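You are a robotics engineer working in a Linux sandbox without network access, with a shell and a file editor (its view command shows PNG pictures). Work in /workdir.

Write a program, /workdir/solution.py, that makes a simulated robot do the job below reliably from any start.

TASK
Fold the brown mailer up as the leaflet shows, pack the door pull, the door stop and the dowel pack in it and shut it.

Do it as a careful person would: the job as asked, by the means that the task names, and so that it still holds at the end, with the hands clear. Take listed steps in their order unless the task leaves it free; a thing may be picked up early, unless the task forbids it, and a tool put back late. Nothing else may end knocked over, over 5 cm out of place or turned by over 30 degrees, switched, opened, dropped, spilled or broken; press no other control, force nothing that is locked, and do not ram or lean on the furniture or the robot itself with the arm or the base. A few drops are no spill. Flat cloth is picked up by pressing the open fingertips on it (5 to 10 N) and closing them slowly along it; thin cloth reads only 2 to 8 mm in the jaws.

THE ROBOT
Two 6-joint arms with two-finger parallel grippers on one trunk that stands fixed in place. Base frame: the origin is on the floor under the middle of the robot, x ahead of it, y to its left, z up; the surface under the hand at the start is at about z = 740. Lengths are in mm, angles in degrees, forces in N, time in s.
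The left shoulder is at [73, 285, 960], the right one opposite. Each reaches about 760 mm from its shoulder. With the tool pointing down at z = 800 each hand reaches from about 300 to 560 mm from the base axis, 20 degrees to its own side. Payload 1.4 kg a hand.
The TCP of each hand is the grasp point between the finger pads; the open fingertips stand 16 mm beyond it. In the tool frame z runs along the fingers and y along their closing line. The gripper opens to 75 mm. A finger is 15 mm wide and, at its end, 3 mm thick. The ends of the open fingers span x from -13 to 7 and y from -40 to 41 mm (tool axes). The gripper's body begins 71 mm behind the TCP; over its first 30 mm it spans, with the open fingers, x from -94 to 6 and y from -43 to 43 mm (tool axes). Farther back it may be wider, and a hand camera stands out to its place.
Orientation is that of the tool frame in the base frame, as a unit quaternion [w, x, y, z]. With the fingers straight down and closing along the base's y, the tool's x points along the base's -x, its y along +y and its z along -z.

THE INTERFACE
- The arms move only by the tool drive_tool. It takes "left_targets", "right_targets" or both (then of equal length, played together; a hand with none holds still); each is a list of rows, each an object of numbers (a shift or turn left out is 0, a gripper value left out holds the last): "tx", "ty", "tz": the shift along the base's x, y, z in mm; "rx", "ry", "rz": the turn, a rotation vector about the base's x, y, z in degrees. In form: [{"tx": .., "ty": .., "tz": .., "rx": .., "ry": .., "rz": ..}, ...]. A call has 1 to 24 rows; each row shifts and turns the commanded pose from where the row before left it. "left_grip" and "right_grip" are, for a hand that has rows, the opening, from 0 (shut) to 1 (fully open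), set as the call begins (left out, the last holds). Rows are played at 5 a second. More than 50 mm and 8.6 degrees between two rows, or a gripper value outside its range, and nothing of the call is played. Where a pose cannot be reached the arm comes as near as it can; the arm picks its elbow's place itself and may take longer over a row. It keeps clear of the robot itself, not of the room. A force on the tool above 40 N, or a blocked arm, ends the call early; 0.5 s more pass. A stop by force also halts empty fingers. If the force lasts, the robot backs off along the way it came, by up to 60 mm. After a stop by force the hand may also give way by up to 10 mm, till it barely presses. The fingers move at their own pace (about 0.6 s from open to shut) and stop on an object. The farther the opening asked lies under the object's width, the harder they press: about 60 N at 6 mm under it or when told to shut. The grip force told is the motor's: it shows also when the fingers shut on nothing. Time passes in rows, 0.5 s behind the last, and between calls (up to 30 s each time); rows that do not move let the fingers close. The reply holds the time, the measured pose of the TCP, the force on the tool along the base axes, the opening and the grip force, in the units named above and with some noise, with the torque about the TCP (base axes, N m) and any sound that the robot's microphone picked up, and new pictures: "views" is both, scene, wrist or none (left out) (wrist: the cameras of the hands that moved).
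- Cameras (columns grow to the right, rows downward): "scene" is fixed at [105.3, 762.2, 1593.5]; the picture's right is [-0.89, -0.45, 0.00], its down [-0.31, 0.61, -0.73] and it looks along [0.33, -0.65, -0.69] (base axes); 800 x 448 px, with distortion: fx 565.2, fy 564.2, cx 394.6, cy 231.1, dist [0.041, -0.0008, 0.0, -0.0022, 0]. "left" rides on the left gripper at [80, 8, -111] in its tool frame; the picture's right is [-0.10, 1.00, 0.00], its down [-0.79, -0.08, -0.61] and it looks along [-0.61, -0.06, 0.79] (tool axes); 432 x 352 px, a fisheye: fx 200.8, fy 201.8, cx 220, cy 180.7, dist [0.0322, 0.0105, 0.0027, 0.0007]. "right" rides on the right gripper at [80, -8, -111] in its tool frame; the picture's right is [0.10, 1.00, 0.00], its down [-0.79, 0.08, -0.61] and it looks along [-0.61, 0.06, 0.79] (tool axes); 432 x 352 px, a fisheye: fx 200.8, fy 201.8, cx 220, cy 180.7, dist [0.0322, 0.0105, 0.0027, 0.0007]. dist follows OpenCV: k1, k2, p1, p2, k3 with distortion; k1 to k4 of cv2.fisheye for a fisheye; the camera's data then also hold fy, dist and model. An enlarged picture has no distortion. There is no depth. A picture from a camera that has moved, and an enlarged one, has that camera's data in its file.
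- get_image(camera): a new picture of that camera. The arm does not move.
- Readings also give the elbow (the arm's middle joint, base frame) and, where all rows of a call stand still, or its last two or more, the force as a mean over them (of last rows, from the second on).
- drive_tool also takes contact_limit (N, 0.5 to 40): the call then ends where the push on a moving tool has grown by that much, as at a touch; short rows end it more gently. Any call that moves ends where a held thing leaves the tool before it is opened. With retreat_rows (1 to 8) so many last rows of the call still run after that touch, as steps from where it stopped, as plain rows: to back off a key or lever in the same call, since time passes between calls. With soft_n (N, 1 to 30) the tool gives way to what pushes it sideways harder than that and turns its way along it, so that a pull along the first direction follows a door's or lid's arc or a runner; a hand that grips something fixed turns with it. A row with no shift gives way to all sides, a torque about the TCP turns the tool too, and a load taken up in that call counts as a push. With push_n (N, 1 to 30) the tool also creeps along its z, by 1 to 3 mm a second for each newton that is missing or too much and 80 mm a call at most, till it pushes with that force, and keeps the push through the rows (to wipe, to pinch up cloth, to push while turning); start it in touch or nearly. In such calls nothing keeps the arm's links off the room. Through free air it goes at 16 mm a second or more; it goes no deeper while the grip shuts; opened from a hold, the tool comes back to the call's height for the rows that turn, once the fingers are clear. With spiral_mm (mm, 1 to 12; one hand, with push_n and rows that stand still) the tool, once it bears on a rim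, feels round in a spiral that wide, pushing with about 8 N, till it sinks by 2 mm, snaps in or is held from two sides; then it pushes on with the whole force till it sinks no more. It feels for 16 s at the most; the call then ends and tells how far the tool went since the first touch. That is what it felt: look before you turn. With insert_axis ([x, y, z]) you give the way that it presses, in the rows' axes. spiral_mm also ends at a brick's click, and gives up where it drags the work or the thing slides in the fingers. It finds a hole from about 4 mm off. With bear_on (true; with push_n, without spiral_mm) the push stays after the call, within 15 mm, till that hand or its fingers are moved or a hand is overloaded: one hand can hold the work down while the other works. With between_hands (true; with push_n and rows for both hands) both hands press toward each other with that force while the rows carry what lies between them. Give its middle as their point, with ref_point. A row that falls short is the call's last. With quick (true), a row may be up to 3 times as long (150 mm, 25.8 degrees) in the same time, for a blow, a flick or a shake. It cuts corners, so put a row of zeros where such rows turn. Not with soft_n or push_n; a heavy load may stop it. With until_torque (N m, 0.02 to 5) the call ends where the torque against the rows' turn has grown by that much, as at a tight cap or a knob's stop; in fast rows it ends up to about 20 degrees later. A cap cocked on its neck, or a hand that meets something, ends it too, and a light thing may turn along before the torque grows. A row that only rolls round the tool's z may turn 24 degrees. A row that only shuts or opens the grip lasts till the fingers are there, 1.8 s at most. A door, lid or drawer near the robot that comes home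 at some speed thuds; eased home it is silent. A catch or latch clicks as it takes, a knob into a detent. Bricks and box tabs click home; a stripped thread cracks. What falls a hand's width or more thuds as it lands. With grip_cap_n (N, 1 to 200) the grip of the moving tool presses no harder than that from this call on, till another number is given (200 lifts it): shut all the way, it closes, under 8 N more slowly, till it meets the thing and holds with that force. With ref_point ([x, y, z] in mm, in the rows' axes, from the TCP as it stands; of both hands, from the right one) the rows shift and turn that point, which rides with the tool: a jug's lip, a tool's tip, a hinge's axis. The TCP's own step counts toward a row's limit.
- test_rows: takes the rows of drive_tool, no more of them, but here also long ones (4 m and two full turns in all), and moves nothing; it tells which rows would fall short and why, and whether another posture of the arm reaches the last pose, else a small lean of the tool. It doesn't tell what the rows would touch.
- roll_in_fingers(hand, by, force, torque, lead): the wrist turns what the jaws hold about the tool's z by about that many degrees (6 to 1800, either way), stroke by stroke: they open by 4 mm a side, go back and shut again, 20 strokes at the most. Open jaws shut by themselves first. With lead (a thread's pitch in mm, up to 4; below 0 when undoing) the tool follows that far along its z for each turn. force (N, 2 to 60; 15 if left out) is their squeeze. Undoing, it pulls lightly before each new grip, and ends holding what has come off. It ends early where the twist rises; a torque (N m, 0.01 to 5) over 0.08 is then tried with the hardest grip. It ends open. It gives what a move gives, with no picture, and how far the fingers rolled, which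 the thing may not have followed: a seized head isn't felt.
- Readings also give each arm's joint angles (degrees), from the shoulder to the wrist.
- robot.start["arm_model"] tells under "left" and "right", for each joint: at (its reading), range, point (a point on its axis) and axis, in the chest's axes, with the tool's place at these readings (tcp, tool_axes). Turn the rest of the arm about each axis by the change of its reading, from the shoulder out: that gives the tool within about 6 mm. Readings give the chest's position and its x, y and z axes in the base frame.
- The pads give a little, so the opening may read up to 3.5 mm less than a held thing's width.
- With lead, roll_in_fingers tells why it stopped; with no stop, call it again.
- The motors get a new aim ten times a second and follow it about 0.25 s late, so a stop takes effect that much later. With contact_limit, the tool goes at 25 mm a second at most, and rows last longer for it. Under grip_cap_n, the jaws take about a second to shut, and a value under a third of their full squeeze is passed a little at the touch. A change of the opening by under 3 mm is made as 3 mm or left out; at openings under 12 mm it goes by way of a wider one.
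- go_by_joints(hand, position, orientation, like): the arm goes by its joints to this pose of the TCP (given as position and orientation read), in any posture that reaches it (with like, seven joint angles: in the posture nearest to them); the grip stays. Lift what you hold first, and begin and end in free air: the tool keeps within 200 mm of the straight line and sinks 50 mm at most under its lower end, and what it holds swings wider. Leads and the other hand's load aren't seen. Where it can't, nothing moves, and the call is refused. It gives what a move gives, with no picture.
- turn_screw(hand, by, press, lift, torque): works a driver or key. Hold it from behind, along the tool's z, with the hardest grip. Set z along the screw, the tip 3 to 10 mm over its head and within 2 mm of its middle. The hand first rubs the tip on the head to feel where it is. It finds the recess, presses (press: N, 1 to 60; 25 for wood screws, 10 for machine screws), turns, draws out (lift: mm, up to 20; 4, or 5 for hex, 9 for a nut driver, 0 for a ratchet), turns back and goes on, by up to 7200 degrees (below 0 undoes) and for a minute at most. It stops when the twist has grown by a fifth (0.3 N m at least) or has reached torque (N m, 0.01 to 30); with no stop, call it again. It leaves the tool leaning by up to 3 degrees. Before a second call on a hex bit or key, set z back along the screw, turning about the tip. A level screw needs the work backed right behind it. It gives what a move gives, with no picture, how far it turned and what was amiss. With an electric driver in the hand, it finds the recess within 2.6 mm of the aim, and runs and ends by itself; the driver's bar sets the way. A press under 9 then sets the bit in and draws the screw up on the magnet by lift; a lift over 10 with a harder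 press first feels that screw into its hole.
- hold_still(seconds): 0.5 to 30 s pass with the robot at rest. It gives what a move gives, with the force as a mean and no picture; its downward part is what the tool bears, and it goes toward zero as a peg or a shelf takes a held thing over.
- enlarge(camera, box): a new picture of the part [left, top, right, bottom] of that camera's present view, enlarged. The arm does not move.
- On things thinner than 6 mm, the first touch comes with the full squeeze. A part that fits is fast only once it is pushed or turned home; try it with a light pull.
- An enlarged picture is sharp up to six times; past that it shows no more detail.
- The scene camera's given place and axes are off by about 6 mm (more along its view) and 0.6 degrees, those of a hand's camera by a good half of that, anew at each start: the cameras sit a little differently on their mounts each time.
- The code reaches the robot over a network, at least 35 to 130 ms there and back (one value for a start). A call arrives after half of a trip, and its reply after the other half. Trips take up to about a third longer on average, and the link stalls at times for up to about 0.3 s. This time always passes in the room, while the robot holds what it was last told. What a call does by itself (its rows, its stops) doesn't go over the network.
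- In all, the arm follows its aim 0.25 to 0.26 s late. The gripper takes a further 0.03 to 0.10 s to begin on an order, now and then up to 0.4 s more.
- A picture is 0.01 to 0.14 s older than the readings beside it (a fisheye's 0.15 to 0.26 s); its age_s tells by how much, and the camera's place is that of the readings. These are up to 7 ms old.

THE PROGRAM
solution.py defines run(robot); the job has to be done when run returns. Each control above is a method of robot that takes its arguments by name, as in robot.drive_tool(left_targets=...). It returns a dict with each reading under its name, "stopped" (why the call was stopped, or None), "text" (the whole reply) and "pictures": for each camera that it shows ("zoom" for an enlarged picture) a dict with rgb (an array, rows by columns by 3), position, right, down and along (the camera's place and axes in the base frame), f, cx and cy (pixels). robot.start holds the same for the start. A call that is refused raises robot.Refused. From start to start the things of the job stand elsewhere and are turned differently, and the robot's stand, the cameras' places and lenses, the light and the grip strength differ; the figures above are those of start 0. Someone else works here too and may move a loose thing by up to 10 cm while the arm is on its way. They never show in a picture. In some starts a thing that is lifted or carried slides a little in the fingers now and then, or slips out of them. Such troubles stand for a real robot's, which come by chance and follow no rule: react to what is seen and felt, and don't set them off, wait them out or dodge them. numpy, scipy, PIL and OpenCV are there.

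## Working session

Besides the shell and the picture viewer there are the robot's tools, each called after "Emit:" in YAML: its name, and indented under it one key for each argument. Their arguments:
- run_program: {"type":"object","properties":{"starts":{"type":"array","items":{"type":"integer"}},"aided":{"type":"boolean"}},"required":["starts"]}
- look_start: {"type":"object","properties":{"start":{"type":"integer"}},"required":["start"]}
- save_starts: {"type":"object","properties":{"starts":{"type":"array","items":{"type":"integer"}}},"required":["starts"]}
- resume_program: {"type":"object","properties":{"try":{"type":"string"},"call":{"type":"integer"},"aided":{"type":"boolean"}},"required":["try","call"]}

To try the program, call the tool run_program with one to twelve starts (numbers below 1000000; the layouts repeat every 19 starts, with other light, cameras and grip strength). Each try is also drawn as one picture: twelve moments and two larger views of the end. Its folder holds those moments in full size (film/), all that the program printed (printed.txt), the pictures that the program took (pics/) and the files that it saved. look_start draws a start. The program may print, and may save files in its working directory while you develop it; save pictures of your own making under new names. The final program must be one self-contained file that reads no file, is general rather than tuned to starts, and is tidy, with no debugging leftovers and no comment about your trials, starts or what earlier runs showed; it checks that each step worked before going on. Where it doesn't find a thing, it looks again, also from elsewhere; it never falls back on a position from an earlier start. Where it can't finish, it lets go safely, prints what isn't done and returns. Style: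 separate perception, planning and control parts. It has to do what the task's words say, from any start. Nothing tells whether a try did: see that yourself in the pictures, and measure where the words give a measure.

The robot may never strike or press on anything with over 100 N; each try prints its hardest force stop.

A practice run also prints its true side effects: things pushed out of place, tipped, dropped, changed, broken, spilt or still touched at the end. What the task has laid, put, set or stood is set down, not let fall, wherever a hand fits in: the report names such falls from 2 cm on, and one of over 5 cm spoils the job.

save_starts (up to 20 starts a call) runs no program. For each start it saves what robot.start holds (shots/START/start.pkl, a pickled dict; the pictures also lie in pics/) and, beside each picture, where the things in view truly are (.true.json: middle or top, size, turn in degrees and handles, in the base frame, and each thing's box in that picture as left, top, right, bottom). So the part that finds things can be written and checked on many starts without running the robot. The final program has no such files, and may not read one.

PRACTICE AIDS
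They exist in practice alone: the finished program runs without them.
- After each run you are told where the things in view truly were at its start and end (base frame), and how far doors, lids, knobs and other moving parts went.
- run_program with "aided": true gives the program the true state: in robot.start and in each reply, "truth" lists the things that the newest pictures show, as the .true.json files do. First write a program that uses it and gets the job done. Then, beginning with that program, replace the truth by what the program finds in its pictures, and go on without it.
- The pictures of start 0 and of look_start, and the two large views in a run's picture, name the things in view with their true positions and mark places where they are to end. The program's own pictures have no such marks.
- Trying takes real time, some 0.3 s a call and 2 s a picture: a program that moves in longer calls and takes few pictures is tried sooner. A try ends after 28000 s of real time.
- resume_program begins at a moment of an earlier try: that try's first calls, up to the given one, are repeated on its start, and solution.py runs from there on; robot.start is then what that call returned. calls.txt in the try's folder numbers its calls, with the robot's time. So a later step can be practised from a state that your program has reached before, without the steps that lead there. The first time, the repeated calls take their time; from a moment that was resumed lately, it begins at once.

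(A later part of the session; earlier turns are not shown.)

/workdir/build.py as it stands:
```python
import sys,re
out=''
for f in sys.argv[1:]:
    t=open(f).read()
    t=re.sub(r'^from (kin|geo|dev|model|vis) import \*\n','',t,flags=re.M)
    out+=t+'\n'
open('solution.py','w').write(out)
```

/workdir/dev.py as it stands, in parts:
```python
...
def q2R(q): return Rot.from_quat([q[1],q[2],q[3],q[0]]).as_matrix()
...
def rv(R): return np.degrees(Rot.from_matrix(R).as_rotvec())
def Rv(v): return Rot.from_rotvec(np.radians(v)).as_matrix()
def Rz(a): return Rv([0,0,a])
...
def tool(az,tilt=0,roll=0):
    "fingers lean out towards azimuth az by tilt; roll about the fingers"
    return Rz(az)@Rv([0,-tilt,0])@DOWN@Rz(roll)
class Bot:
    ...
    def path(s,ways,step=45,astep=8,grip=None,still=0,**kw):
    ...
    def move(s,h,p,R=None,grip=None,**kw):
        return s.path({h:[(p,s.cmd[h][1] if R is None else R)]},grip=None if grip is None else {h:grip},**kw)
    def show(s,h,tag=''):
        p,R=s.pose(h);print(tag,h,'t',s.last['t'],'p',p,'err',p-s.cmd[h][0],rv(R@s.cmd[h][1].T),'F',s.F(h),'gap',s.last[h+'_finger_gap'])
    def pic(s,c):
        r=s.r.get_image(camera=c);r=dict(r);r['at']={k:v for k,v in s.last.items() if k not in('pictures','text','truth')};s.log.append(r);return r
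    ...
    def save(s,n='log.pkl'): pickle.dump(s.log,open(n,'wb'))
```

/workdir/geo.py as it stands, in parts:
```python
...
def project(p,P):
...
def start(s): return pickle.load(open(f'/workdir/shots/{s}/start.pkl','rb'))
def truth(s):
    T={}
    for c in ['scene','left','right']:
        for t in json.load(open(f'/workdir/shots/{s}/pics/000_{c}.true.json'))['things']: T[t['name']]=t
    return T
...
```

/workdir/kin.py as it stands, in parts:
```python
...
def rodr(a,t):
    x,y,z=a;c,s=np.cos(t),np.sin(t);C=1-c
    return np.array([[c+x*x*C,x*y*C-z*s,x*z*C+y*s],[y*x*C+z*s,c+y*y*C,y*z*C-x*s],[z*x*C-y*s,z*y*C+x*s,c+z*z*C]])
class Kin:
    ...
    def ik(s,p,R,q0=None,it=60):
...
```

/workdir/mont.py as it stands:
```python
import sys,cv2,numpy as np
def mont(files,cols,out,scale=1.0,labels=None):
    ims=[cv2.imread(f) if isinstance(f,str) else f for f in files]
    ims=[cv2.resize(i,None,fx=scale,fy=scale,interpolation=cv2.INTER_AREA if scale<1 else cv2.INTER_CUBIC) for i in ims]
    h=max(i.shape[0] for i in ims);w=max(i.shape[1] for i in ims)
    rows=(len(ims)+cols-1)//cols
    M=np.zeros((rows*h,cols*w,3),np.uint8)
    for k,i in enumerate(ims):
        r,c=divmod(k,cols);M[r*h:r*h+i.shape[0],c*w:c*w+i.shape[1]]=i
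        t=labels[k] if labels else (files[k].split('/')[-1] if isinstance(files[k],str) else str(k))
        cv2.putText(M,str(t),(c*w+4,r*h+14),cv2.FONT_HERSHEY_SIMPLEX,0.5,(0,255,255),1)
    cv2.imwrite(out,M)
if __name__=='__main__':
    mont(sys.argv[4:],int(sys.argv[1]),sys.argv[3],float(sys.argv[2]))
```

View /workdir/tmp/a.png

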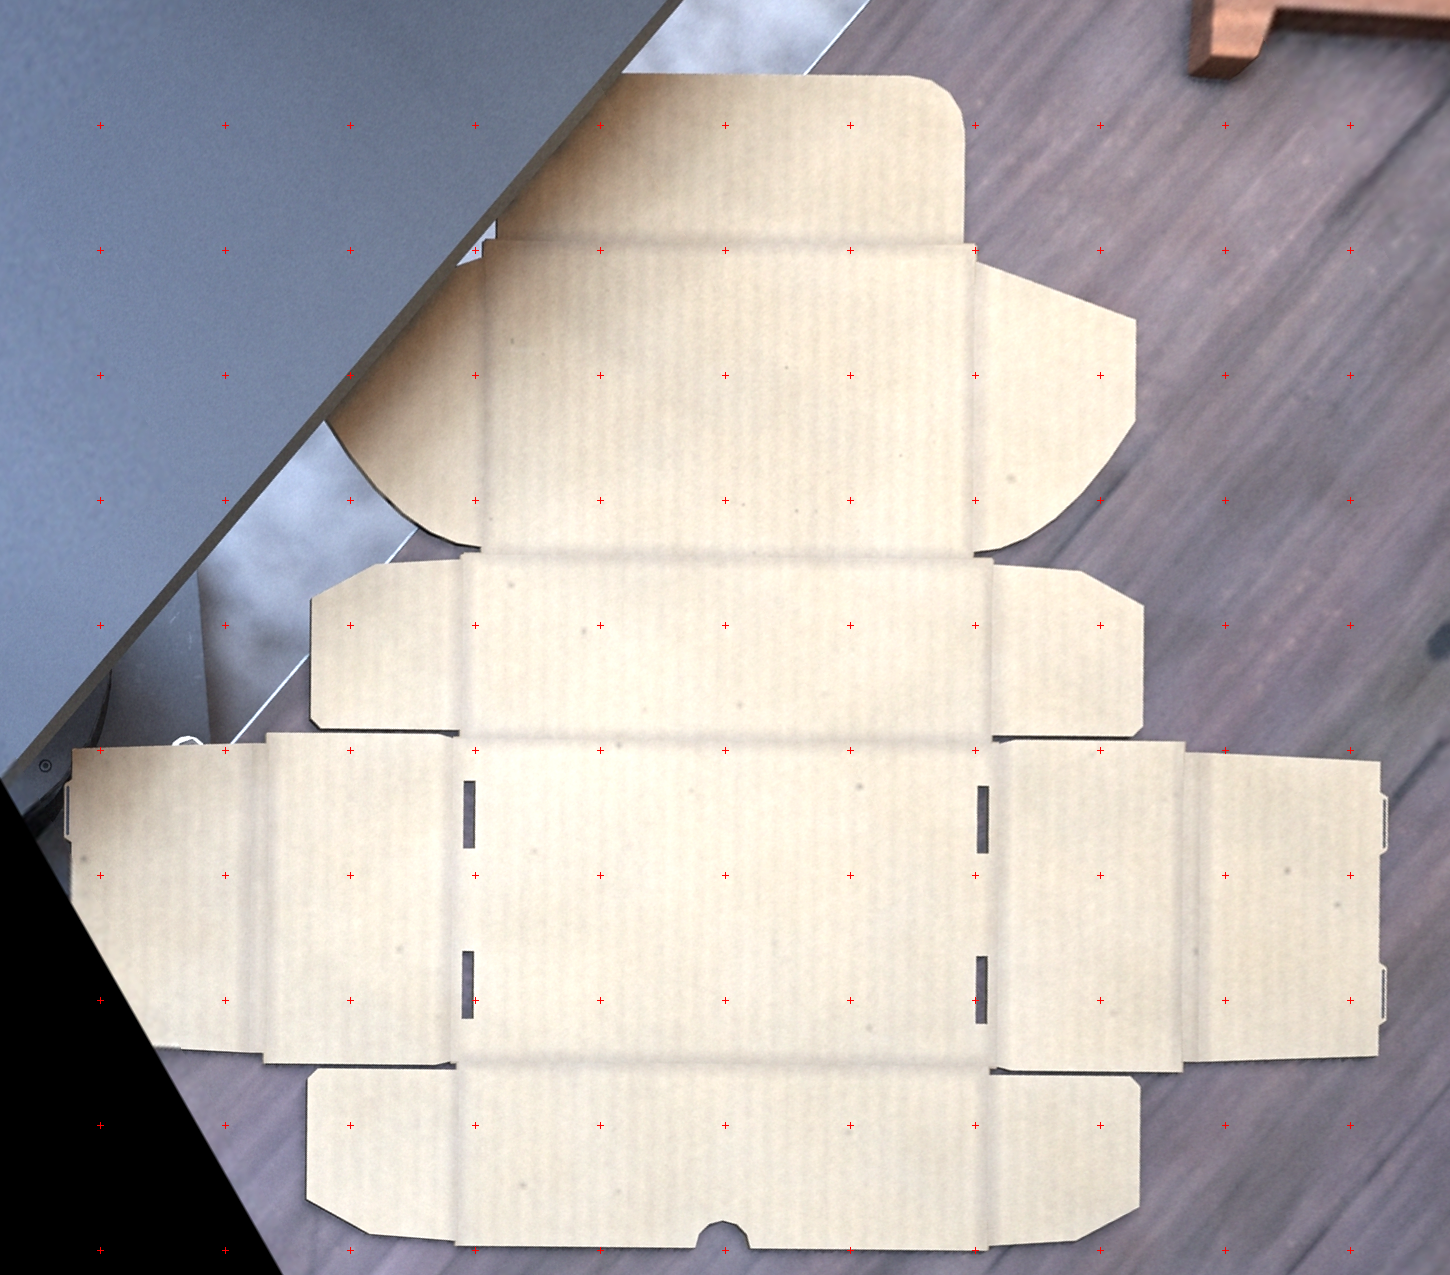

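View /workdir/tmp/b.png

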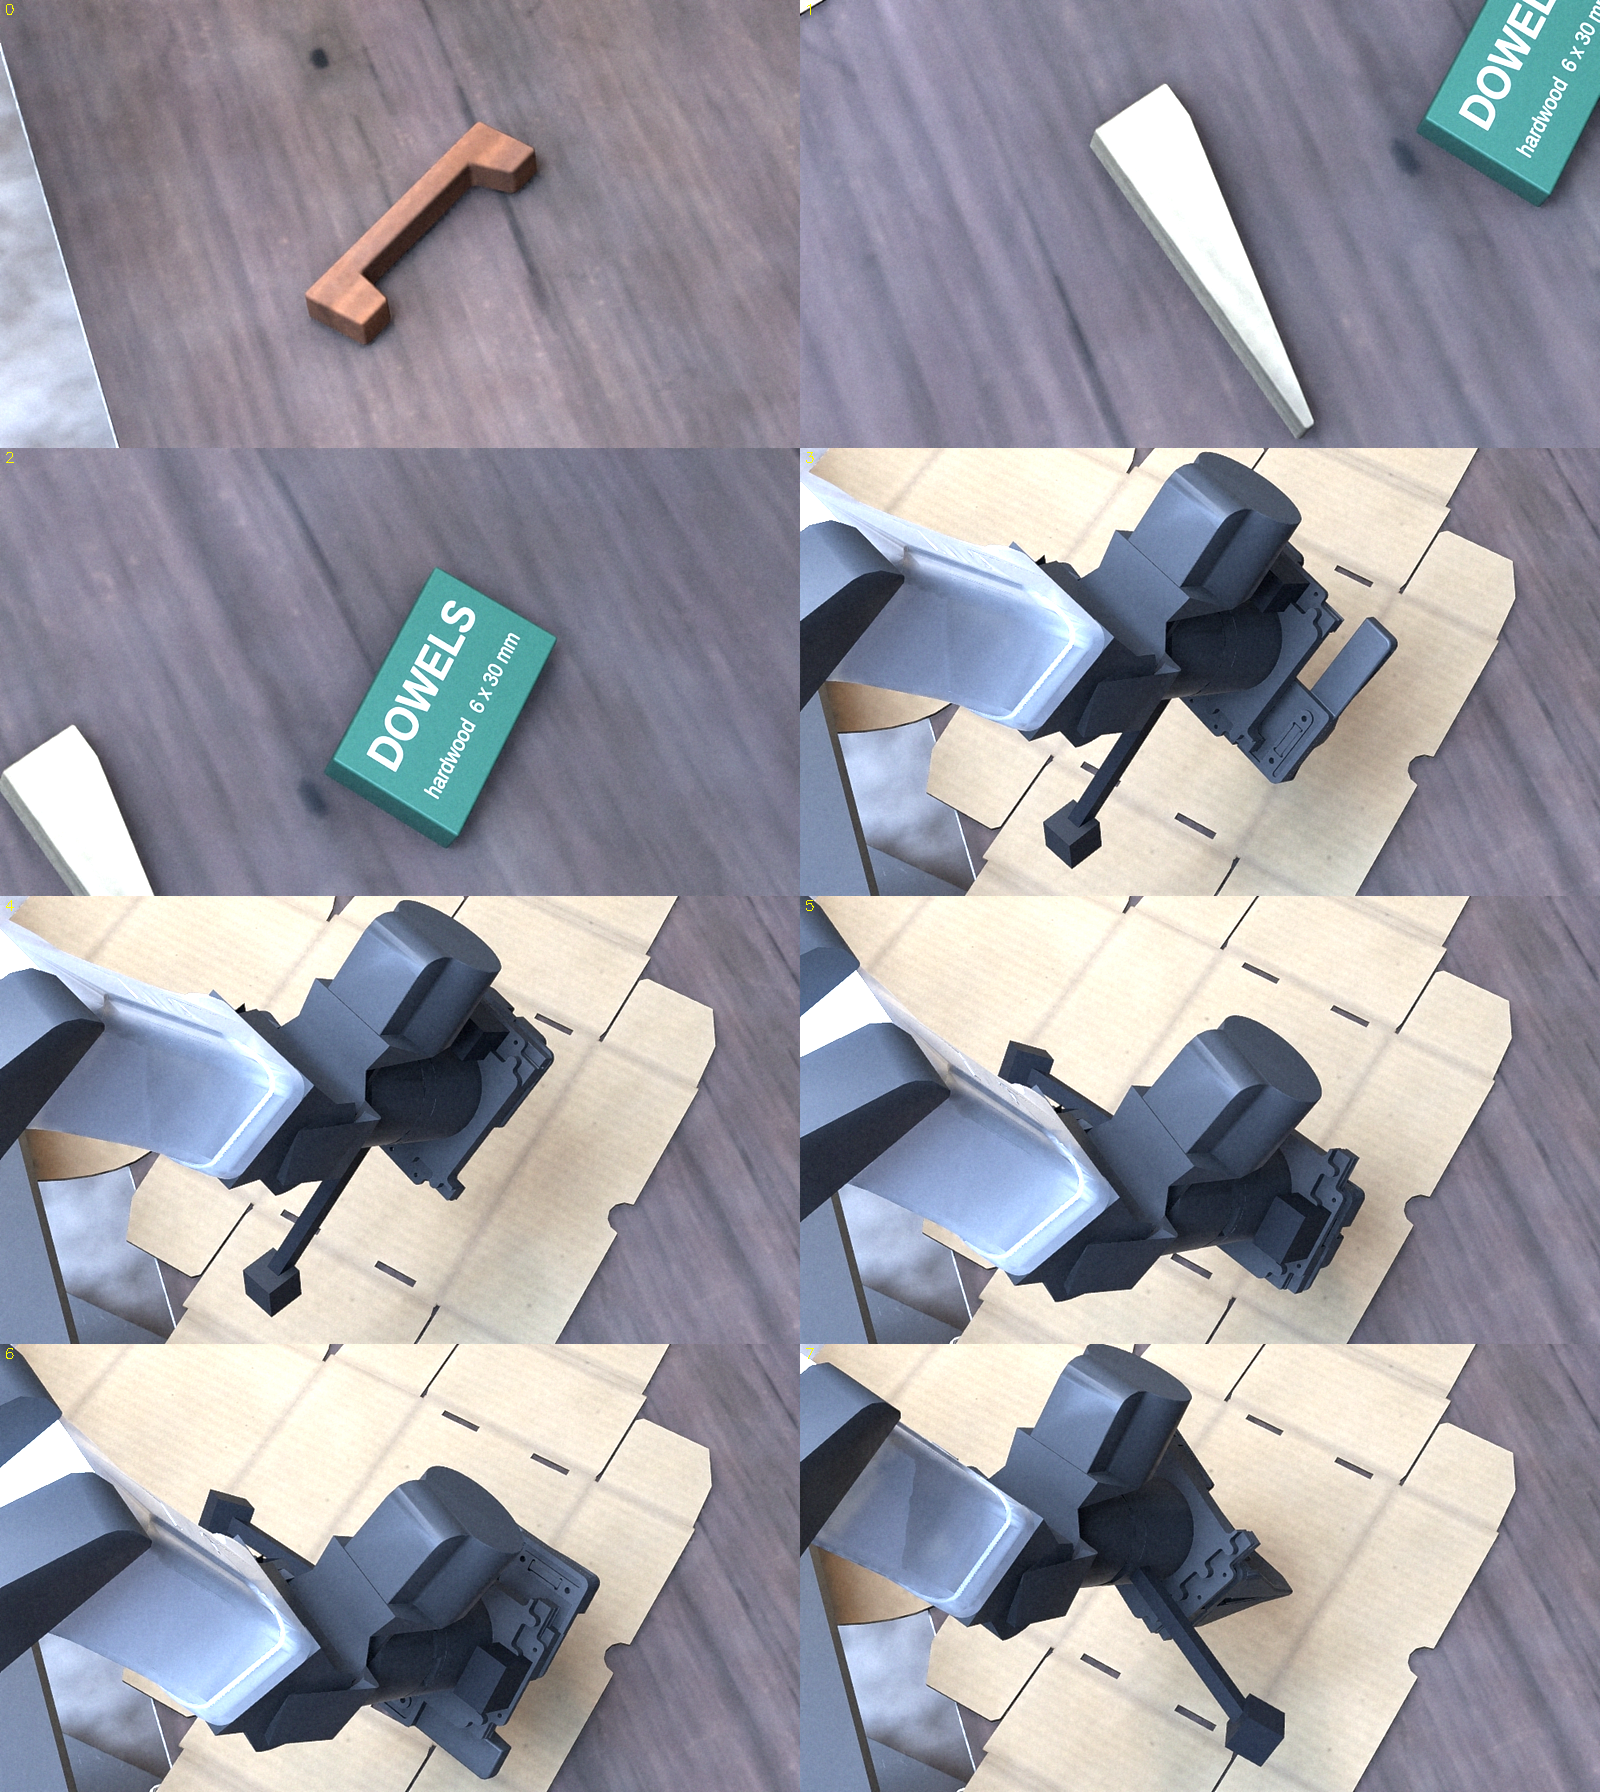

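```bash
cd /workdir
cat > model.py <<'E'
from kin import *
THICK=3.0
def _panels():
    P={}
    def add(name,parent,pivot,axis,poly): P[name]=dict(parent=parent,pivot=np.array([*pivot,0.]),axis=np.array([*axis,0.]),poly=np.array(poly,float))
    def sym(half): return half+[(-u,v) for u,v in half[::-1]]
    add('base',None,(0,0),(1,0),sym([(108.3,-64),(108.3,64)]))
    add('front','base',(0,-64),(-1,0),sym([(0.1,-126),(6,-127.5),(10,-132),(11,-136.5),(105.3,-136.5),(105.3,-64)]))
    add('back','base',(0,64),(1,0),sym([(105.3,64),(105.3,137)]))
    add('lid','back',(0,137),(1,0),sym([(97.3,137),(97.3,261.4)]))
    add('tuck','lid',(0,261.4),(1,0),sym([(93,261.4),(93,306),(91.3,314.4),(86.6,321.6),(79.4,326.3),(71,328)]))
    for n,s in(('R',1),('L',-1)):
        m=lambda poly:[(s*u,v) for u,v in poly][::s]
        ax=(0,-s)
        add('fear'+n,'front',(s*105,0),ax,m([(105,-135),(140,-132.5),(165,-119.3),(165,-71),(161,-67.3),(105,-67.3)]))
        add('bear'+n,'back',(s*105,0),ax,m([(105,67.3),(161,67.3),(165,71),(165,119.3),(140,132.5),(105,135)]))
        add('outer'+n,'base',(s*108.3,0),ax,m([(108.3,-65.2),(181.3,-65.2),(181.3,65.2),(108.3,65.2)]))
        add('top'+n,'outer'+n,(s*181.3,0),ax,m([(181.3,-61.3),(188.1,-61.2),(188.1,61.2),(181.3,61.3)]))
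        add('inner'+n,'top'+n,(s*188.1,0),ax,m([(188.1,-61.2),(259.7,-58.2),(259.7,58.2),(188.1,61.2)]))
        add('wing'+n,'lid',(s*97.1,0),ax,m([(97.1,139),(107,140),(118,144),(129,151),(141,162),(152,175.5),(162,191),(162,231),(97.1,254)]))
    return P
PANELS=_panels()
def panel_frames(ang):
    F={}
    for n,p in PANELS.items():
        if p['parent'] is None: F[n]=(np.eye(3),np.zeros(3));continue
        R0,t0=F[p['parent']];R=rodr(p['axis'],np.radians(ang.get(n,0)))
        F[n]=(R0@R,t0+R0@(p['pivot']-R@p['pivot']))
    return F
def inside(poly,pts):
    x,y=pts[...,0,None],pts[...,1,None];a=poly;b=np.roll(poly,-1,0)
    c=((a[:,1]>y)!=(b[:,1]>y))&(x<(b[:,0]-a[:,0])*(y-a[:,1])/(b[:,1]-a[:,1]+1e-12)+a[:,0])
    return c.sum(-1)%2==1
def outline_samples(step=6,clear=5):
    out=[]
    for n,p in PANELS.items():
        for a,b in zip(p['poly'],np.roll(p['poly'],-1,0)):
            L=np.linalg.norm(b-a)
            if L<3:continue
            k=max(1,int(L/step));d=(b-a)/L;nr=np.array([d[1],-d[0]])
            for f in (np.arange(k)+.5)/k:
                x=a+(b-a)*f;probe=np.array([x+nr*1.0,x+nr*clear])
                if not any(inside(q['poly'],probe).any() for q in PANELS.values()): out.append((n,x,nr))
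    return out
E
cat > vis.py <<'E'
from geo import *
from model import *
from scipy.ndimage import map_coordinates,gaussian_filter
OUT=outline_samples()
OX=np.array([[*x,1.5] for n,x,nr in OUT]);ON=np.array([[*nr,0] for n,x,nr in OUT])
def moved(p,x,about):
    R=Rot.from_rotvec(x[3:]).as_matrix();q=dict(p)
    q['position']=R@(np.array(p['position'])-about)+about+x[:3]
    for k in('right','down','along'):q[k]=R@np.array(p[k])
    return q
def fit_flat(p,Rm,tm,mask=None,reach=(25,15,8,5,3,3,3),dbg=None):
    g=p['rgb'].astype(float);g=gaussian_filter(g[...,0]*.5+g[...,1]*.5,0.7)
    X=OX@Rm.T+tm;N=ON@Rm.T;h,w=g.shape
    p=dict(p)
    for rch in reach:
        uv,ok=project(p,X);T=np.cross([0,0,1],N)
        t=project(p,X+T)[0]-uv;n=np.c_[t[:,1],-t[:,0]];n/=np.linalg.norm(n,axis=1)[:,None]+1e-9
        n*=np.sign(((project(p,X+N)[0]-uv)*n).sum(1))[:,None]
        s=np.arange(-rch-1.5,rch+1.6,0.5);S=uv[:,None]+s[None,:,None]*n[:,None]
        ok&=(S[...,0].min(1)>0)&(S[...,0].max(1)<w-1)&(S[...,1].min(1)>0)&(S[...,1].max(1)<h-1)
        I=map_coordinates(g,[S[...,1],S[...,0]],order=1)
        if mask is not None: ok&=~map_coordinates(mask.astype(float),[uv[:,1],uv[:,0]],order=0).astype(bool)
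        G=I[:,:-2]-I[:,2:];G[I[:,2:]<35]=0
        k=G[:,1:-1].argmax(1)+1;i=np.arange(len(k));a,b,c=G[i,k-1],G[i,k],G[i,k+1]
        off=s[k+1]+0.5*np.clip(0.5*(a-c)/np.minimum(a-2*b+c,-1e-6),-1,1);ok&=b>8
        tgt=uv+off[:,None]*n;about=np.array(p['position'])
        for it in range(4):
            f=lambda x:((project(moved(p,x,about),X)[0]-tgt)*n).sum(1)[ok]
            r=f(np.zeros(6));Jm=np.stack([(f(np.eye(6)[j]*e)-r)/e for j,e in enumerate([.1]*3+[1e-3]*3)],1)
            sg=max(0.4,1.5*np.median(np.abs(r)));W=1/(1+(r/sg)**2)**2/sg**2
            H=Jm.T@(W[:,None]*Jm)+np.diag([1/400.]*3+[100]*3)
            p=moved(p,-np.linalg.solve(H,Jm.T@(W*r)),about)
    return p,(np.abs(r)<1).sum(),np.median(np.abs(r))
def camR(p): return np.c_[p['right'],p['down'],p['along']]
def draw_model(p,Rm,tm,ang={},scale=2,im=None,col=(0,255,0)):
    if im is None: im=cv2.resize(p['rgb'][...,::-1],None,fx=scale,fy=scale,interpolation=cv2.INTER_CUBIC)
    for n,(R,t) in panel_frames(ang).items():
        poly=PANELS[n]['poly'];pts=np.concatenate([np.linspace(a,b,8) for a,b in zip(poly,np.roll(poly,-1,0))])
        X=(np.c_[pts,np.full(len(pts),1.5)]@R.T+t)@Rm.T+tm;uv,ok=project(p,X)
        for a,b,o in zip(uv[:-1],uv[1:],ok[:-1]&ok[1:]):
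            if o and np.abs([a,b]).max()<3000: cv2.line(im,tuple((((a+.5)*scale-.5)*8).astype(int)),tuple((((b+.5)*scale-.5)*8).astype(int)),col,1,cv2.LINE_AA,3)
    return im
E
python3 - <<'E'
from dev import *
from vis import *
from mont import mont
L=pickle.load(open('runs/003_start7/log.pkl','rb'))
Rm=Rz(-99.4);tm=np.array([377,8,741.5]);ims=[]
for r in L:
    if 'right_position' in r and 'right' in r.get('pictures',{}):
        c=r['pictures']['right'];Rt=q2R(r['right_orientation']);pt=np.array(r['right_position'])
        f,n,e=fit_flat(c,Rm,tm)
        dR=camR(f)@np.linalg.inv(camR(c));tip=pt+16*Rt[:,2];tt=f['position']+dR@(tip-c['position'])
        print(np.array(r['right_joint angles'])[J],n,round(e,2),'tip err',tt-tip,'rot',rv(dR),'tool',Rt.T@(tt-tip),Rt.T@rv(dR))
        ims.append(draw_model(f,Rm,tm,scale=1))
mont(ims,4,'tmp/a.png')
E
```

```text
[30.  37.9 59.8 81.7 89.6  0. ] 256 0.2 tip err [-1.7  2.9  0.6] rot [ 1.3 -3.4  2.3] tool [-0.   3.4 -0.6] [ 0.5 -3.6 -2.3]
[37.9 33.4 57.7 81.  90.   2.2] 234 0.17 tip err [-4.   3.6  1.9] rot [ 1.4 -3.1  2.4] tool [ 0.9  5.3 -2. ] [ 0.3 -3.4 -2.5]
[33.1 34.8 75.3 49.3 90.3  2.6] 189 0.21 tip err [-7.3  6.4  5. ] rot [ 0.4 -3.6  2.1] tool [ 1.1  9.3 -5.7] [ 0.6 -3.3 -2.5]
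[33.6 34.1 92.4 54.2 90.5  3.4] 198 0.14 tip err [-0.3  3.3  1. ] rot [ 1.2 -3.   2.2] tool [-1.4  3.  -1.1] [ 0.5 -3.2 -2.2]
[28.8 29.2 99.1 52.8 90.3 57.7] 193 0.17 tip err [-4.   6.3  3.1] rot [ 0.8 -3.1  2.7] tool [ 6.5  3.5 -3.1] [-2.2 -2.4 -2.7]
[ 39.7  30.4  97.5  53.2  90.3 -49.2] 192 0.21 tip err [0.7 4.8 2.3] rot [ 1.6 -3.   2. ] tool [-4.8 -0.5 -2.4] [ 3.  -1.7 -1.9]
[ 35.6  10.1 127.8  13.4  91.8   3.8] 244 0.15 tip err [-5.   4.2  6.7] rot [ 0.5 -3.5  2.3] tool [-1.4  6.2 -6.8] [ 0.1 -3.2 -2.7]
[34.6 43.9 75.3 29.9 90.1  0. ] 161 0.16 tip err [-8.   5.4  7. ] rot [ 0.1 -3.7  1.6] tool [-0.6  9.  -7.8] [ 0.9 -3.1 -2.4]
[29.2 42.  85.8 24.1 87.4 74. ] 129 0.15 tip err [-9.1  7.   7. ] rot [-0.5 -3.6  2.1] tool [10.7  2.3 -7.8] [-2.4 -1.7 -3. ]
[ 39.1  41.7  86.2  24.   91.7 -75.2] 153 0.15 tip err [-4.5  4.3  9.1] rot [ 0.6 -3.4  1.6] tool [-6.6 -2.  -8.6] [ 3.1 -0.1 -2.1]
[17.1 20.4 99.5 59.8 90.7 16.1] 274 0.13 tip err [-1.1  2.6  1.7] rot [ 0.4 -3.6  2.7] tool [ 1.1  2.7 -1.8] [-0.3 -3.6 -2.6]
[42.9 55.1 63.6 60.7 90.2  3.5] 166 0.19 tip err [-2.7  4.1  0.9] rot [ 1.7 -3.   2.2] tool [-0.6  4.9 -0.9] [ 0.5 -3.4 -2.2]
```

View /workdir/tmp/a.png

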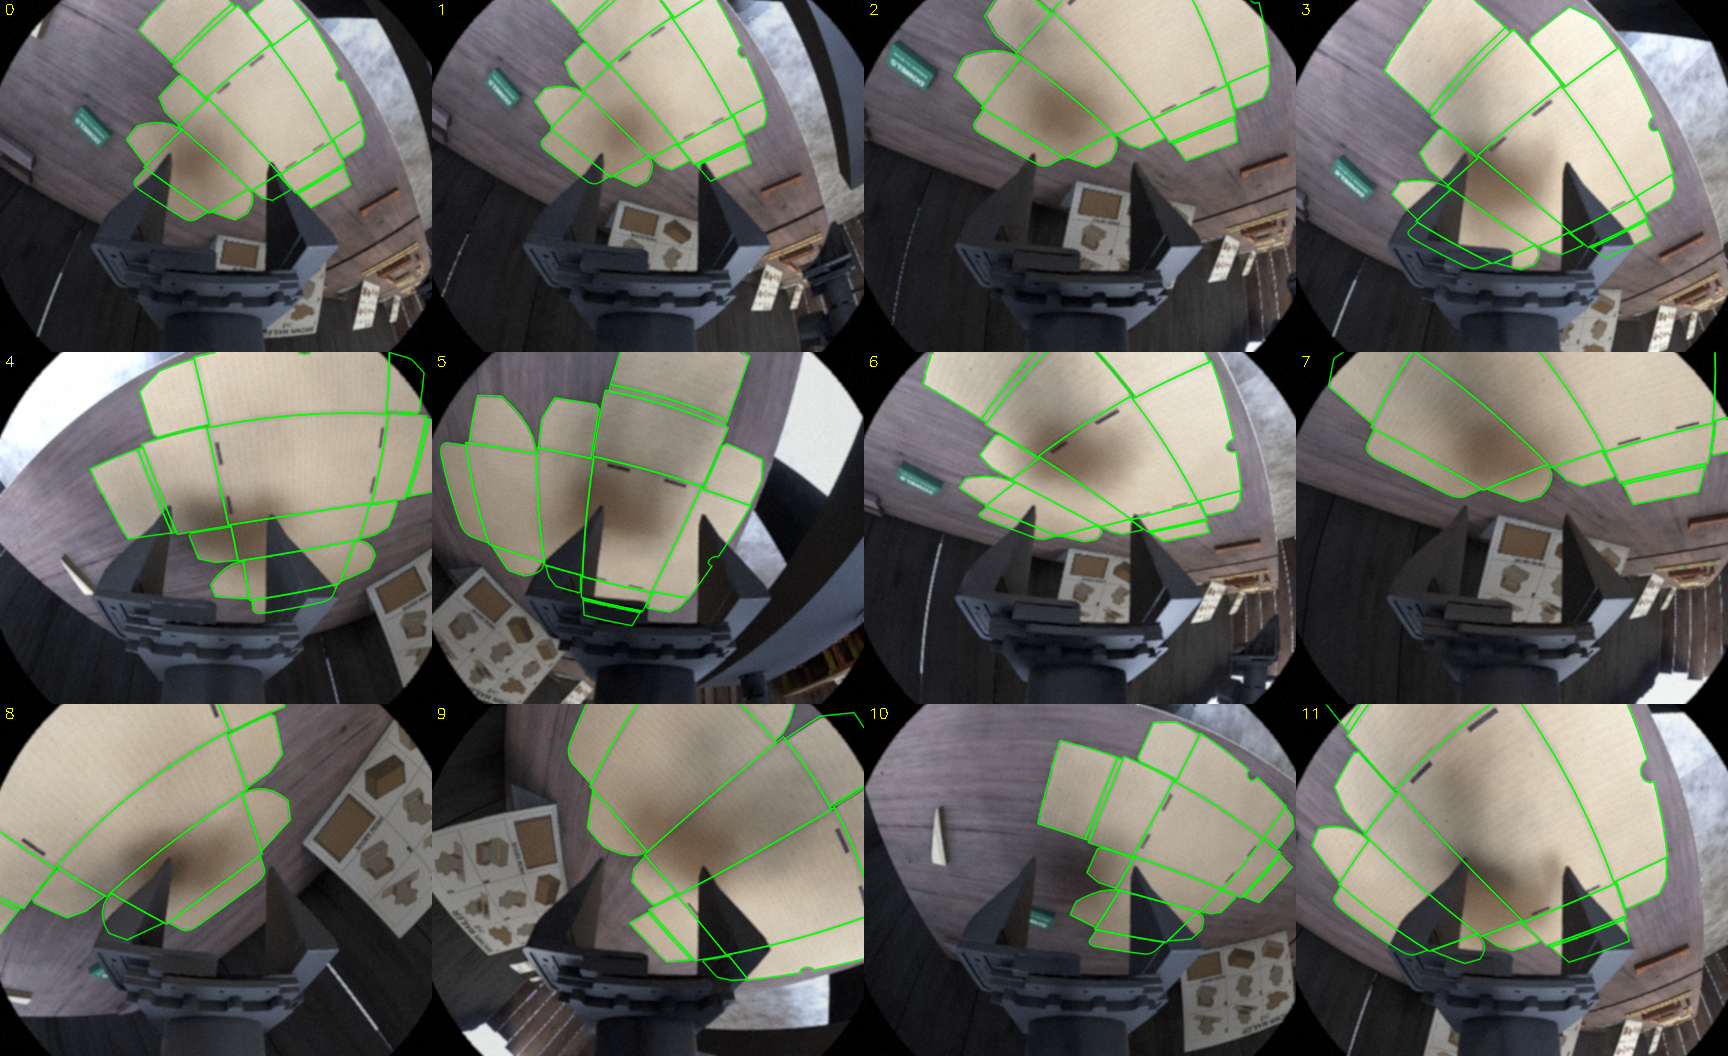

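```bash
cd /workdir; cat > e3.py <<'E'
from dev import *
def run(robot):
    b=Bot(robot);rng=np.random.default_rng(1)
    m=[t for t in robot.start['truth'] if t['name']=='brown mailer'][0];c=np.array(m['centre'])
    park={'left':([200,480,950],tool(30)),'right':([200,-480,950],tool(-30))}
    b.path({h:[park[h]] for h in park},still=2);b.pic('scene')
    for h,s in(('left',1),('right',-1)):
        k=Kin(robot.start['arm_model'][h]);n=0
        while n<22:
            p=np.array([c[0]+rng.uniform(-70,70),c[1]+s*rng.uniform(-60,220),rng.uniform(830,960)])
            az=np.degrees(np.arctan2(p[1]-300*s,p[0]-60))
            R=Rv([*rng.uniform(-22,22,2),0])@tool(az,5,rng.uniform(-70,70))
            q,e=k.ik(p,R,[0,30,80,40,90,0])
            if e>.5 or (q<k.rng[:,0]+4).any() or (q>k.rng[:,1]-4).any() or p[0]<300:continue
            n+=1;b.move(h,p,R,still=3,views='wrist');b.log[-1]['cmd']=(h,p,R);b.show(h)
        b.move(h,*park[h])
    b.save()
E
python3 build.py kin.py geo.py dev.py e3.py
```

```text
(no output)
```

Emit:
run_program:
  starts: [7,17]
  aided: true

```text
start 7: the program ran to its end; ended at 123 s after 48 calls; force stops 0; side effects: none; picture: runs/005_start7/film.png
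truly, at the start (base frame, mm): brown mailer middle [377.0, 8.0, 741.0], turned -99.0 degrees; door pull middle [326.0, 421.0, 748.0], turned 169.0 degrees; brown mailer inside top [381.0, 7.0, 743.0], turned -99.0 degrees; door stop middle [426.0, -435.0, 748.0], turned 173.0 degrees; dowel pack middle [592.0, -265.0, 748.0], turned -109.0 degrees; brown mailer front wall middle [278.0, 25.0, 741.0], turned to 0.0 degrees (shut 90.0, open 0.0); brown mailer left front ear middle [301.0, 156.0, 741.0], turned to -0.0 degrees (shut 90.0, open 0.0); brown mailer right front ear middle [257.0, -108.0, 741.0], turned to -0.0 degrees (shut 90.0, open 0.0); brown mailer right wall top middle [346.0, -174.0, 741.0], turned to 0.0 degrees (shut 90.0, open 0.0); brown mailer right outer wall middle [353.0, -135.0, 741.0], turned to 0.0 degrees (shut 90.0, open 0.0); brown mailer right inner wall middle [340.0, -213.0, 741.0], turned to 0.0 degrees (shut 90.0, open 0.0); brown mailer left outer wall middle [401.0, 151.0, 741.0], turned to 0.0 degrees (shut 90.0, open 0.0); brown mailer right back ear middle [453.0, -140.0, 741.0], turned to 0.0 degrees (shut 90.0, open 0.0); brown mailer left wall top middle [407.0, 190.0, 741.0], turned to 0.0 degrees (shut 90.0, open 0.0); brown mailer left inner wall middle [414.0, 229.0, 741.0], turned to 0.0 degrees (shut 90.0, open 0.0); brown mailer back wall middle [476.0, -8.0, 741.0], turned to -0.0 degrees (shut 90.0, open 0.0)
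truly, at the end (base frame, mm): brown mailer middle [377.0, 8.0, 741.0], turned -99.0 degrees; door pull middle [326.0, 421.0, 748.0], turned 169.0 degrees; brown mailer inside top [381.0, 7.0, 743.0], turned -99.0 degrees; door stop middle [426.0, -435.0, 748.0], turned 173.0 degrees; dowel pack middle [592.0, -265.0, 748.0], turned -109.0 degrees; brown mailer right inner wall middle [340.0, -213.0, 741.0], turned to 0.0 degrees (shut 90.0, open 0.0); brown mailer left inner wall middle [414.0, 229.0, 741.0], turned to 0.0 degrees (shut 90.0, open 0.0); brown mailer left front ear middle [301.0, 156.0, 741.0], turned to -0.0 degrees (shut 90.0, open 0.0); brown mailer right wall top middle [346.0, -174.0, 741.0], turned to 0.0 degrees (shut 90.0, open 0.0); brown mailer left wall top middle [407.0, 190.0, 741.0], turned to 0.0 degrees (shut 90.0, open 0.0); brown mailer left outer wall middle [401.0, 151.0, 741.0], turned to 0.0 degrees (shut 90.0, open 0.0); brown mailer right front ear middle [257.0, -108.0, 741.0], turned to -0.0 degrees (shut 90.0, open 0.0); brown mailer right outer wall middle [353.0, -135.0, 741.0], turned to 0.0 degrees (shut 90.0, open 0.0)
truly, parts that move: brown mailer front wall turns from 90 (shut) to 0 (open) degrees: 0 at the start, 0 to 0 on the way, 0 at the end; brown mailer left front ear turns from 90 (shut) to 0 (open) degrees: -0 at the start, -0 to -0 on the way, -0 at the end; brown mailer right front ear turns from 90 (shut) to 0 (open) degrees: -0 at the start, -0 to -0 on the way, -0 at the end; brown mailer right wall top turns from 90 (shut) to 0 (open) degrees: 0 at the start, 0 to 0 on the way, 0 at the end; brown mailer right outer wall turns from 90 (shut) to 0 (open) degrees: 0 at the start, 0 to 0 on the way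, 0 at the end; brown mailer right inner wall turns from 90 (shut) to 0 (open) degrees: 0 at the start, 0 to 0 on the way, 0 at the end; brown mailer left outer wall turns from 90 (shut) to 0 (open) degrees: 0 at the start, 0 to 0 on the way, 0 at the end; brown mailer right back ear turns from 90 (shut) to 0 (open) degrees: 0 at the start, 0 to 0 on the way, 0 at the end
0.8 -0.5  0.5] F [-4.4  1.6 -1.5] gap 75.0
 left t 57.0 p [402.2  90.6 834. ] err [-1.3  2.5 -6. ] [ 0.1  2.  -0.7] F [ 2.5 -1.2 -0.2] gap 75.0
 left t 58.8 p [370.4 167.4 859. ] err [-7.4 -0.4 -9.4] [-0.1  2.1 -0.6] F [-0.9 -0.1 -0.7] gap 75.0
 right t 64.8 p [435.7 -49.3 870.8] err [-6.4 -4.8  2.4] [-0.4  0.7  0.7] F [-3.4 -1.6 -0.4] gap 75.0
 right t 66.8 p [339.8 -42.3 856.7] err [ 6.5 -0.4 -3.4] [-0.8 -0.6 -0. ] F [2.3 1.3 0. ] gap 75.0
 right t 68.7 p [ 389.9 -122.7  898.8] err [-4.6  3.5  1. ] [ 0.5 -0.3  1.1] F [-3.6 -1.  -1.3] gap 75.0
 right t 71.7 p [ 339.2 -205.9  924.8] err [ 4.   2.8 -3.8] [-0.5 -0.3 -0.2] F [2.7 0.8 1. ] gap 75.0
 right t 73.9 p [360.9 -75.  832.2] err [ 0.5 -1.9  0. ] [-0.5 -0.9 -0.7] F [-3.1 -1.4  0.2] gap 75.0
 right t 76.3 p [412.5 -58.7 851.6] err [ 0.7 -2.7 -5.6] [-0.8  1.4  0.3] F [2.4 1.8 0.3] gap 75.0
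 right t 78.5 p [ 354.1 -143.9  833.8] err [-3.7  1.1  0.4] [ 0.6 -0.2  1.2] F [-2.8 -0.8  0.3] gap 75.0
 right t 80.5 p [ 322.3 -200.6  896.8] err [ 4.8  1.  -3.4] [-0.7 -0.7  0.8] F [2.6 0.6 0. ] gap 75.0
 right t 82.7 p [304.3  14.4 917.4] err [-7.4 -1.3 -0.3] [0.6 0.1 0.9] F [-2.1 -1.9 -0.5] gap 75.0
 right t 86.4 p [326.5 -74.6 844.4] err [-2.1  0.3 -4.3] [-1.   0.7 -0.4] F [1.2 2.6 0.2] gap 75.0
 right t 90.4 p [311.9  15.9 856.3] err [-1.5 -3.1  1.4] [-0.1 -0.8  1.1] F [-1.4 -2.2  0. ] gap 75.0
 right t 94.0 p [322.1 -34.3 835. ] err [-1.4 -1.4 -7.2] [-0.5  1.1 -0.8] F [2.1 0.8 0.4] gap 75.0
 right t 96.2 p [349.5  36.1 928.7] err [ 2.1 -4.5  2.4] [ 0.5 -0.8 -0.9] F [-2.1 -2.7 -0.8] gap 75.0
 right t 98.4 p [ 363.5 -123.1  844.7] err [-3.6  0.8 -5.6] [-0.6  1.6  1.2] F [ 0.8  2.3 -0.1] gap 75.0
 right t 100.3 p [335.1 -54.3 877. ] err [ -2.2  -6.2 -13.2] [-0.9  0.6 -1. ] F [ 0.6 -0.3 -1.3] gap 75.0
 right t 102.9 p [420.8  49.3 845.9] err [-1.9 -1.4  3.8] [ 0.2 -1.5  1. ] F [-5.6 -3.  -0.8] gap 75.0
 right t 105.5 p [324.  -42.4 868.4] err [-1.5 -2.1 -5.7] [-0.3  1.2 -0.7] F [2.2 2.1 0. ] gap 75.0
 right t 107.7 p [ 432.5 -105.4  846.2] err [-4.3  0.8  1. ] [0.8 0.2 1.2] F [-2.7 -2.4 -0.4] gap 75.0
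 right t 111.8 p [ 391.4 -105.6  826. ] err [-4.  -1.  -8.2] [-1.   0.6  1.1] F [ 3.1  1.8 -0.1] gap 75.0
 right t 114.3 p [ 397.8 -128.1  845.6] err [-3.  -2.1 -5.7] [-0.3  1.7  0.7] F [ 2.2  1.8 -0.1] gap 75.0
 right t 118.1 p [ 401.  -194.7  874.6] err [ 3.6  2.4 -0.8] [ 0.2 -0.8  0. ] F [ 2.4  1.1 -0.6] gap 75.0
 right t 120.5 p [344.2 -92.2 902.3] err [-1.6 -6.1 -0.2] [ 0.  -0.6  0.6] F [-2.7 -1.6 -1.2] gap 75.0

start 17: the program ran to its end; ended at 130 s after 48 calls; force stops 0; side effects: none; picture: runs/005_start17/film.png
truly, at the start (base frame, mm): brown mailer middle [428.0, -50.0, 741.0], turned -76.0 degrees; door pull middle [460.0, 273.0, 748.0], turned -46.0 degrees; brown mailer inside top [432.0, -50.0, 743.0], turned -76.0 degrees; door stop middle [317.0, -288.0, 748.0], turned 139.0 degrees; dowel pack middle [668.0, -311.0, 748.0], turned 138.0 degrees; brown mailer left front ear middle [300.0, 56.0, 741.0], turned to -0.0 degrees (shut 90.0, open 0.0); brown mailer left wall top middle [385.0, 129.0, 741.0], turned to 0.0 degrees (shut 90.0, open 0.0); brown mailer left outer wall middle [394.0, 90.0, 741.0], turned to 0.0 degrees (shut 90.0, open 0.0); brown mailer left inner wall middle [375.0, 167.0, 741.0], turned to 0.0 degrees (shut 90.0, open 0.0); brown mailer front wall middle [331.0, -74.0, 741.0], turned to 0.0 degrees (shut 90.0, open 0.0); brown mailer left back ear middle [493.0, 103.0, 741.0], turned to 0.0 degrees (shut 90.0, open 0.0); brown mailer right front ear middle [363.0, -204.0, 741.0], turned to -0.0 degrees (shut 90.0, open 0.0); brown mailer back wall middle [526.0, -27.0, 741.0], turned to -0.0 degrees (shut 90.0, open 0.0); brown mailer right outer wall middle [462.0, -191.0, 741.0],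 turned to 0.0 degrees (shut 90.0, open 0.0); brown mailer right wall top middle [472.0, -230.0, 741.0], turned to 0.0 degrees (shut 90.0, open 0.0); brown mailer left lid wing middle [593.0, 118.0, 741.0], turned to 0.0 degrees (shut 90.0, open 0.0)
truly, at the end (base frame, mm): brown mailer middle [428.0, -50.0, 741.0], turned -76.0 degrees; door pull middle [460.0, 273.0, 748.0], turned -46.0 degrees; brown mailer inside top [432.0, -50.0, 743.0], turned -76.0 degrees; door stop middle [317.0, -288.0, 748.0], turned 139.0 degrees; dowel pack middle [668.0, -311.0, 748.0], turned 138.0 degrees; brown mailer right front ear middle [363.0, -204.0, 741.0], turned to -0.0 degrees (shut 90.0, open 0.0); brown mailer right inner wall middle [481.0, -268.0, 741.0], turned to 0.0 degrees (shut 90.0, open 0.0); brown mailer right wall top middle [472.0, -230.0, 741.0], turned to 0.0 degrees (shut 90.0, open 0.0); brown mailer left inner wall middle [375.0, 167.0, 741.0], turned to 0.0 degrees (shut 90.0, open 0.0); brown mailer right outer wall middle [462.0, -191.0, 741.0], turned to 0.0 degrees (shut 90.0, open 0.0)
truly, parts that move: brown mailer left front ear turns from 90 (shut) to 0 (open) degrees: -0 at the start, -0 to -0 on the way, -0 at the end; brown mailer left wall top turns from 90 (shut) to 0 (open) degrees: 0 at the start, 0 to 0 on the way, 0 at the end; brown mailer left outer wall turns from 90 (shut) to 0 (open) degrees: 0 at the start, 0 to 0 on the way, 0 at the end; brown mailer left inner wall turns from 90 (shut) to 0 (open) degrees: 0 at the start, 0 to 0 on the way, 0 at the end; brown mailer front wall turns from 90 (shut) to 0 (open) degrees: 0 at the start, 0 to 0 on the way, 0 at the end; brown mailer left back ear turns from 90 (shut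) to 0 (open) degrees: 0 at the start, 0 to 0 on the way, 0 at the end; brown mailer right front ear turns from 90 (shut) to 0 (open) degrees: -0 at the start, -0 to -0 on the way, -0 at the end; brown mailer back wall turns from 90 (shut) to 0 (open) degrees: -0 at the start, -0 to -0 on the way, -0 at the end
 3.1 -1.4 -0.3] gap 75.0
 left t 57.7 p [363.1 164.2 890.9] err [-5.4  4.6 -9.3] [-0.2  1.6  1.1] F [ 0.2  0.6 -0.3] gap 75.0
 left t 60.9 p [357.6 -47.8 922.2] err [-5.1  9.9  4.5] [-0.4  0.9  0.6] F [-2.4  4.1 -0.8] gap 75.0
 right t 69.3 p [ 372.3 -139.7  849.8] err [-7.3 -6.8  1.1] [-0.8  0.6 -1. ] F [-1.8 -1.7  0.3] gap 75.0
 right t 73.1 p [365.  -44.1 858.2] err [ 0.6 -5.1  3.3] [-0.5 -0.9 -0. ] F [-2.2 -2.   0.3] gap 75.0
 right t 76.7 p [371.9 -92.5 836.7] err [-2.6 -1.6 -5.5] [-0.5  1.2 -0.8] F [ 2.4  2.1 -0.4] gap 75.0
 right t 78.9 p [398.  -21.9 931.1] err [-0.4 -4.5  4.8] [ 0.3 -1.  -1.2] F [-1.9 -1.8 -0.2] gap 75.0
 right t 81.1 p [ 414.8 -178.5  845.6] err [-3.3  3.4 -4.7] [-0.2  1.6  0.9] F [ 2.   0.9 -0.7] gap 75.0
 right t 83.1 p [ 385.7 -110.6  881. ] err [-2.6 -4.5 -9.2] [-0.9  0.6 -1.3] F [-0.5 -0.5 -1.4] gap 75.0
 right t 85.5 p [471.4  -6.4 844.2] err [-2.3  0.9  2.1] [-0.4 -1.1  0.7] F [-4.  -1.9 -1.1] gap 75.0
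 right t 87.7 p [ 375.5 -100.2  871.8] err [-1.  -1.9 -2.3] [-0.1  1.2 -0.7] F [ 1.2  1.9 -0.4] gap 75.0
 right t 89.9 p [ 483.7 -159.1  850.5] err [-4.1  5.1  5.3] [ 1.4 -0.3  1.1] F [-4.2 -2.6  0.1] gap 75.0
 right t 94.1 p [ 440.9 -163.2  826.2] err [-5.5 -0.6 -8. ] [-0.9  1.3  0.8] F [ 3.   0.5 -0.7] gap 75.0
 right t 96.5 p [ 447.3 -184.3  845.4] err [-4.5 -0.3 -5.9] [0.  1.7 0.4] F [ 2.1  0.4 -0.2] gap 75.0
 right t 100.3 p [ 440.7 -254.6  865.6] err [-7.7  0.5 -9.8] [-0.4  1.4 -0.3] F [ 0.2  0.1 -1.8] gap 75.0
 right t 102.7 p [ 391.3 -145.1  905.5] err [-5.5 -1.   3. ] [ 0.6 -0.6  0.4] F [-2.8 -1.3 -0.3] gap 75.0
 right t 104.5 p [442.9 -61.8 884.7] err [-1.9 -1.8  2.8] [-0.6 -1.  -0.6] F [-3.1 -1.9 -1. ] gap 75.0
 right t 108.1 p [403.7  -7.7 903.8] err [-5.5 -1.3 -9.4] [-0.4  1.4 -0.6] F [ 1.2  5.1 -0.2] gap 75.0
 right t 112.6 p [ 392.8 -152.   932.3] err [-3.2 -0.6 -2.4] [-1.3  0.9  0.9] F [1.9 2.3 1.2] gap 75.0
 right t 115.0 p [456.8 -33.9 938.2] err [-5.6 -8.4  3.4] [-0.8  0.3 -1.1] F [-3.6 -1.7 -1.6] gap 75.0
 right t 116.8 p [389.8 -53.4 903.3] err [4.3 4.8 9.1] [ 1.6 -1.5 -1.1] F [0.5 0.6 1.3] gap 75.0
 right t 118.8 p [ 383.6 -211.1  862.9] err [-4.2 -3.1 -3.2] [-1.2  1.1 -0.8] F [2.5 1.3 0.2] gap 75.0
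 right t 121.4 p [ 378.7 -127.7  875.1] err [-3.7 -1.8 -3.8] [ 0.6  0.4 -0.9] F [-1.6  0.  -1.5] gap 75.0
 right t 124.8 p [ 374.2 -111.8  886.6] err [-6.3  1.9 -0.5] [-0.2  0.7  1. ] F [0.  0.7 0.3] gap 75.0
 right t 127.0 p [383.2 -90.6 895.4] err [-3.3 -1.7 -5.2] [-0.5  1.6  0.3] F [2.3 1.5 0.7] gap 75.0
```

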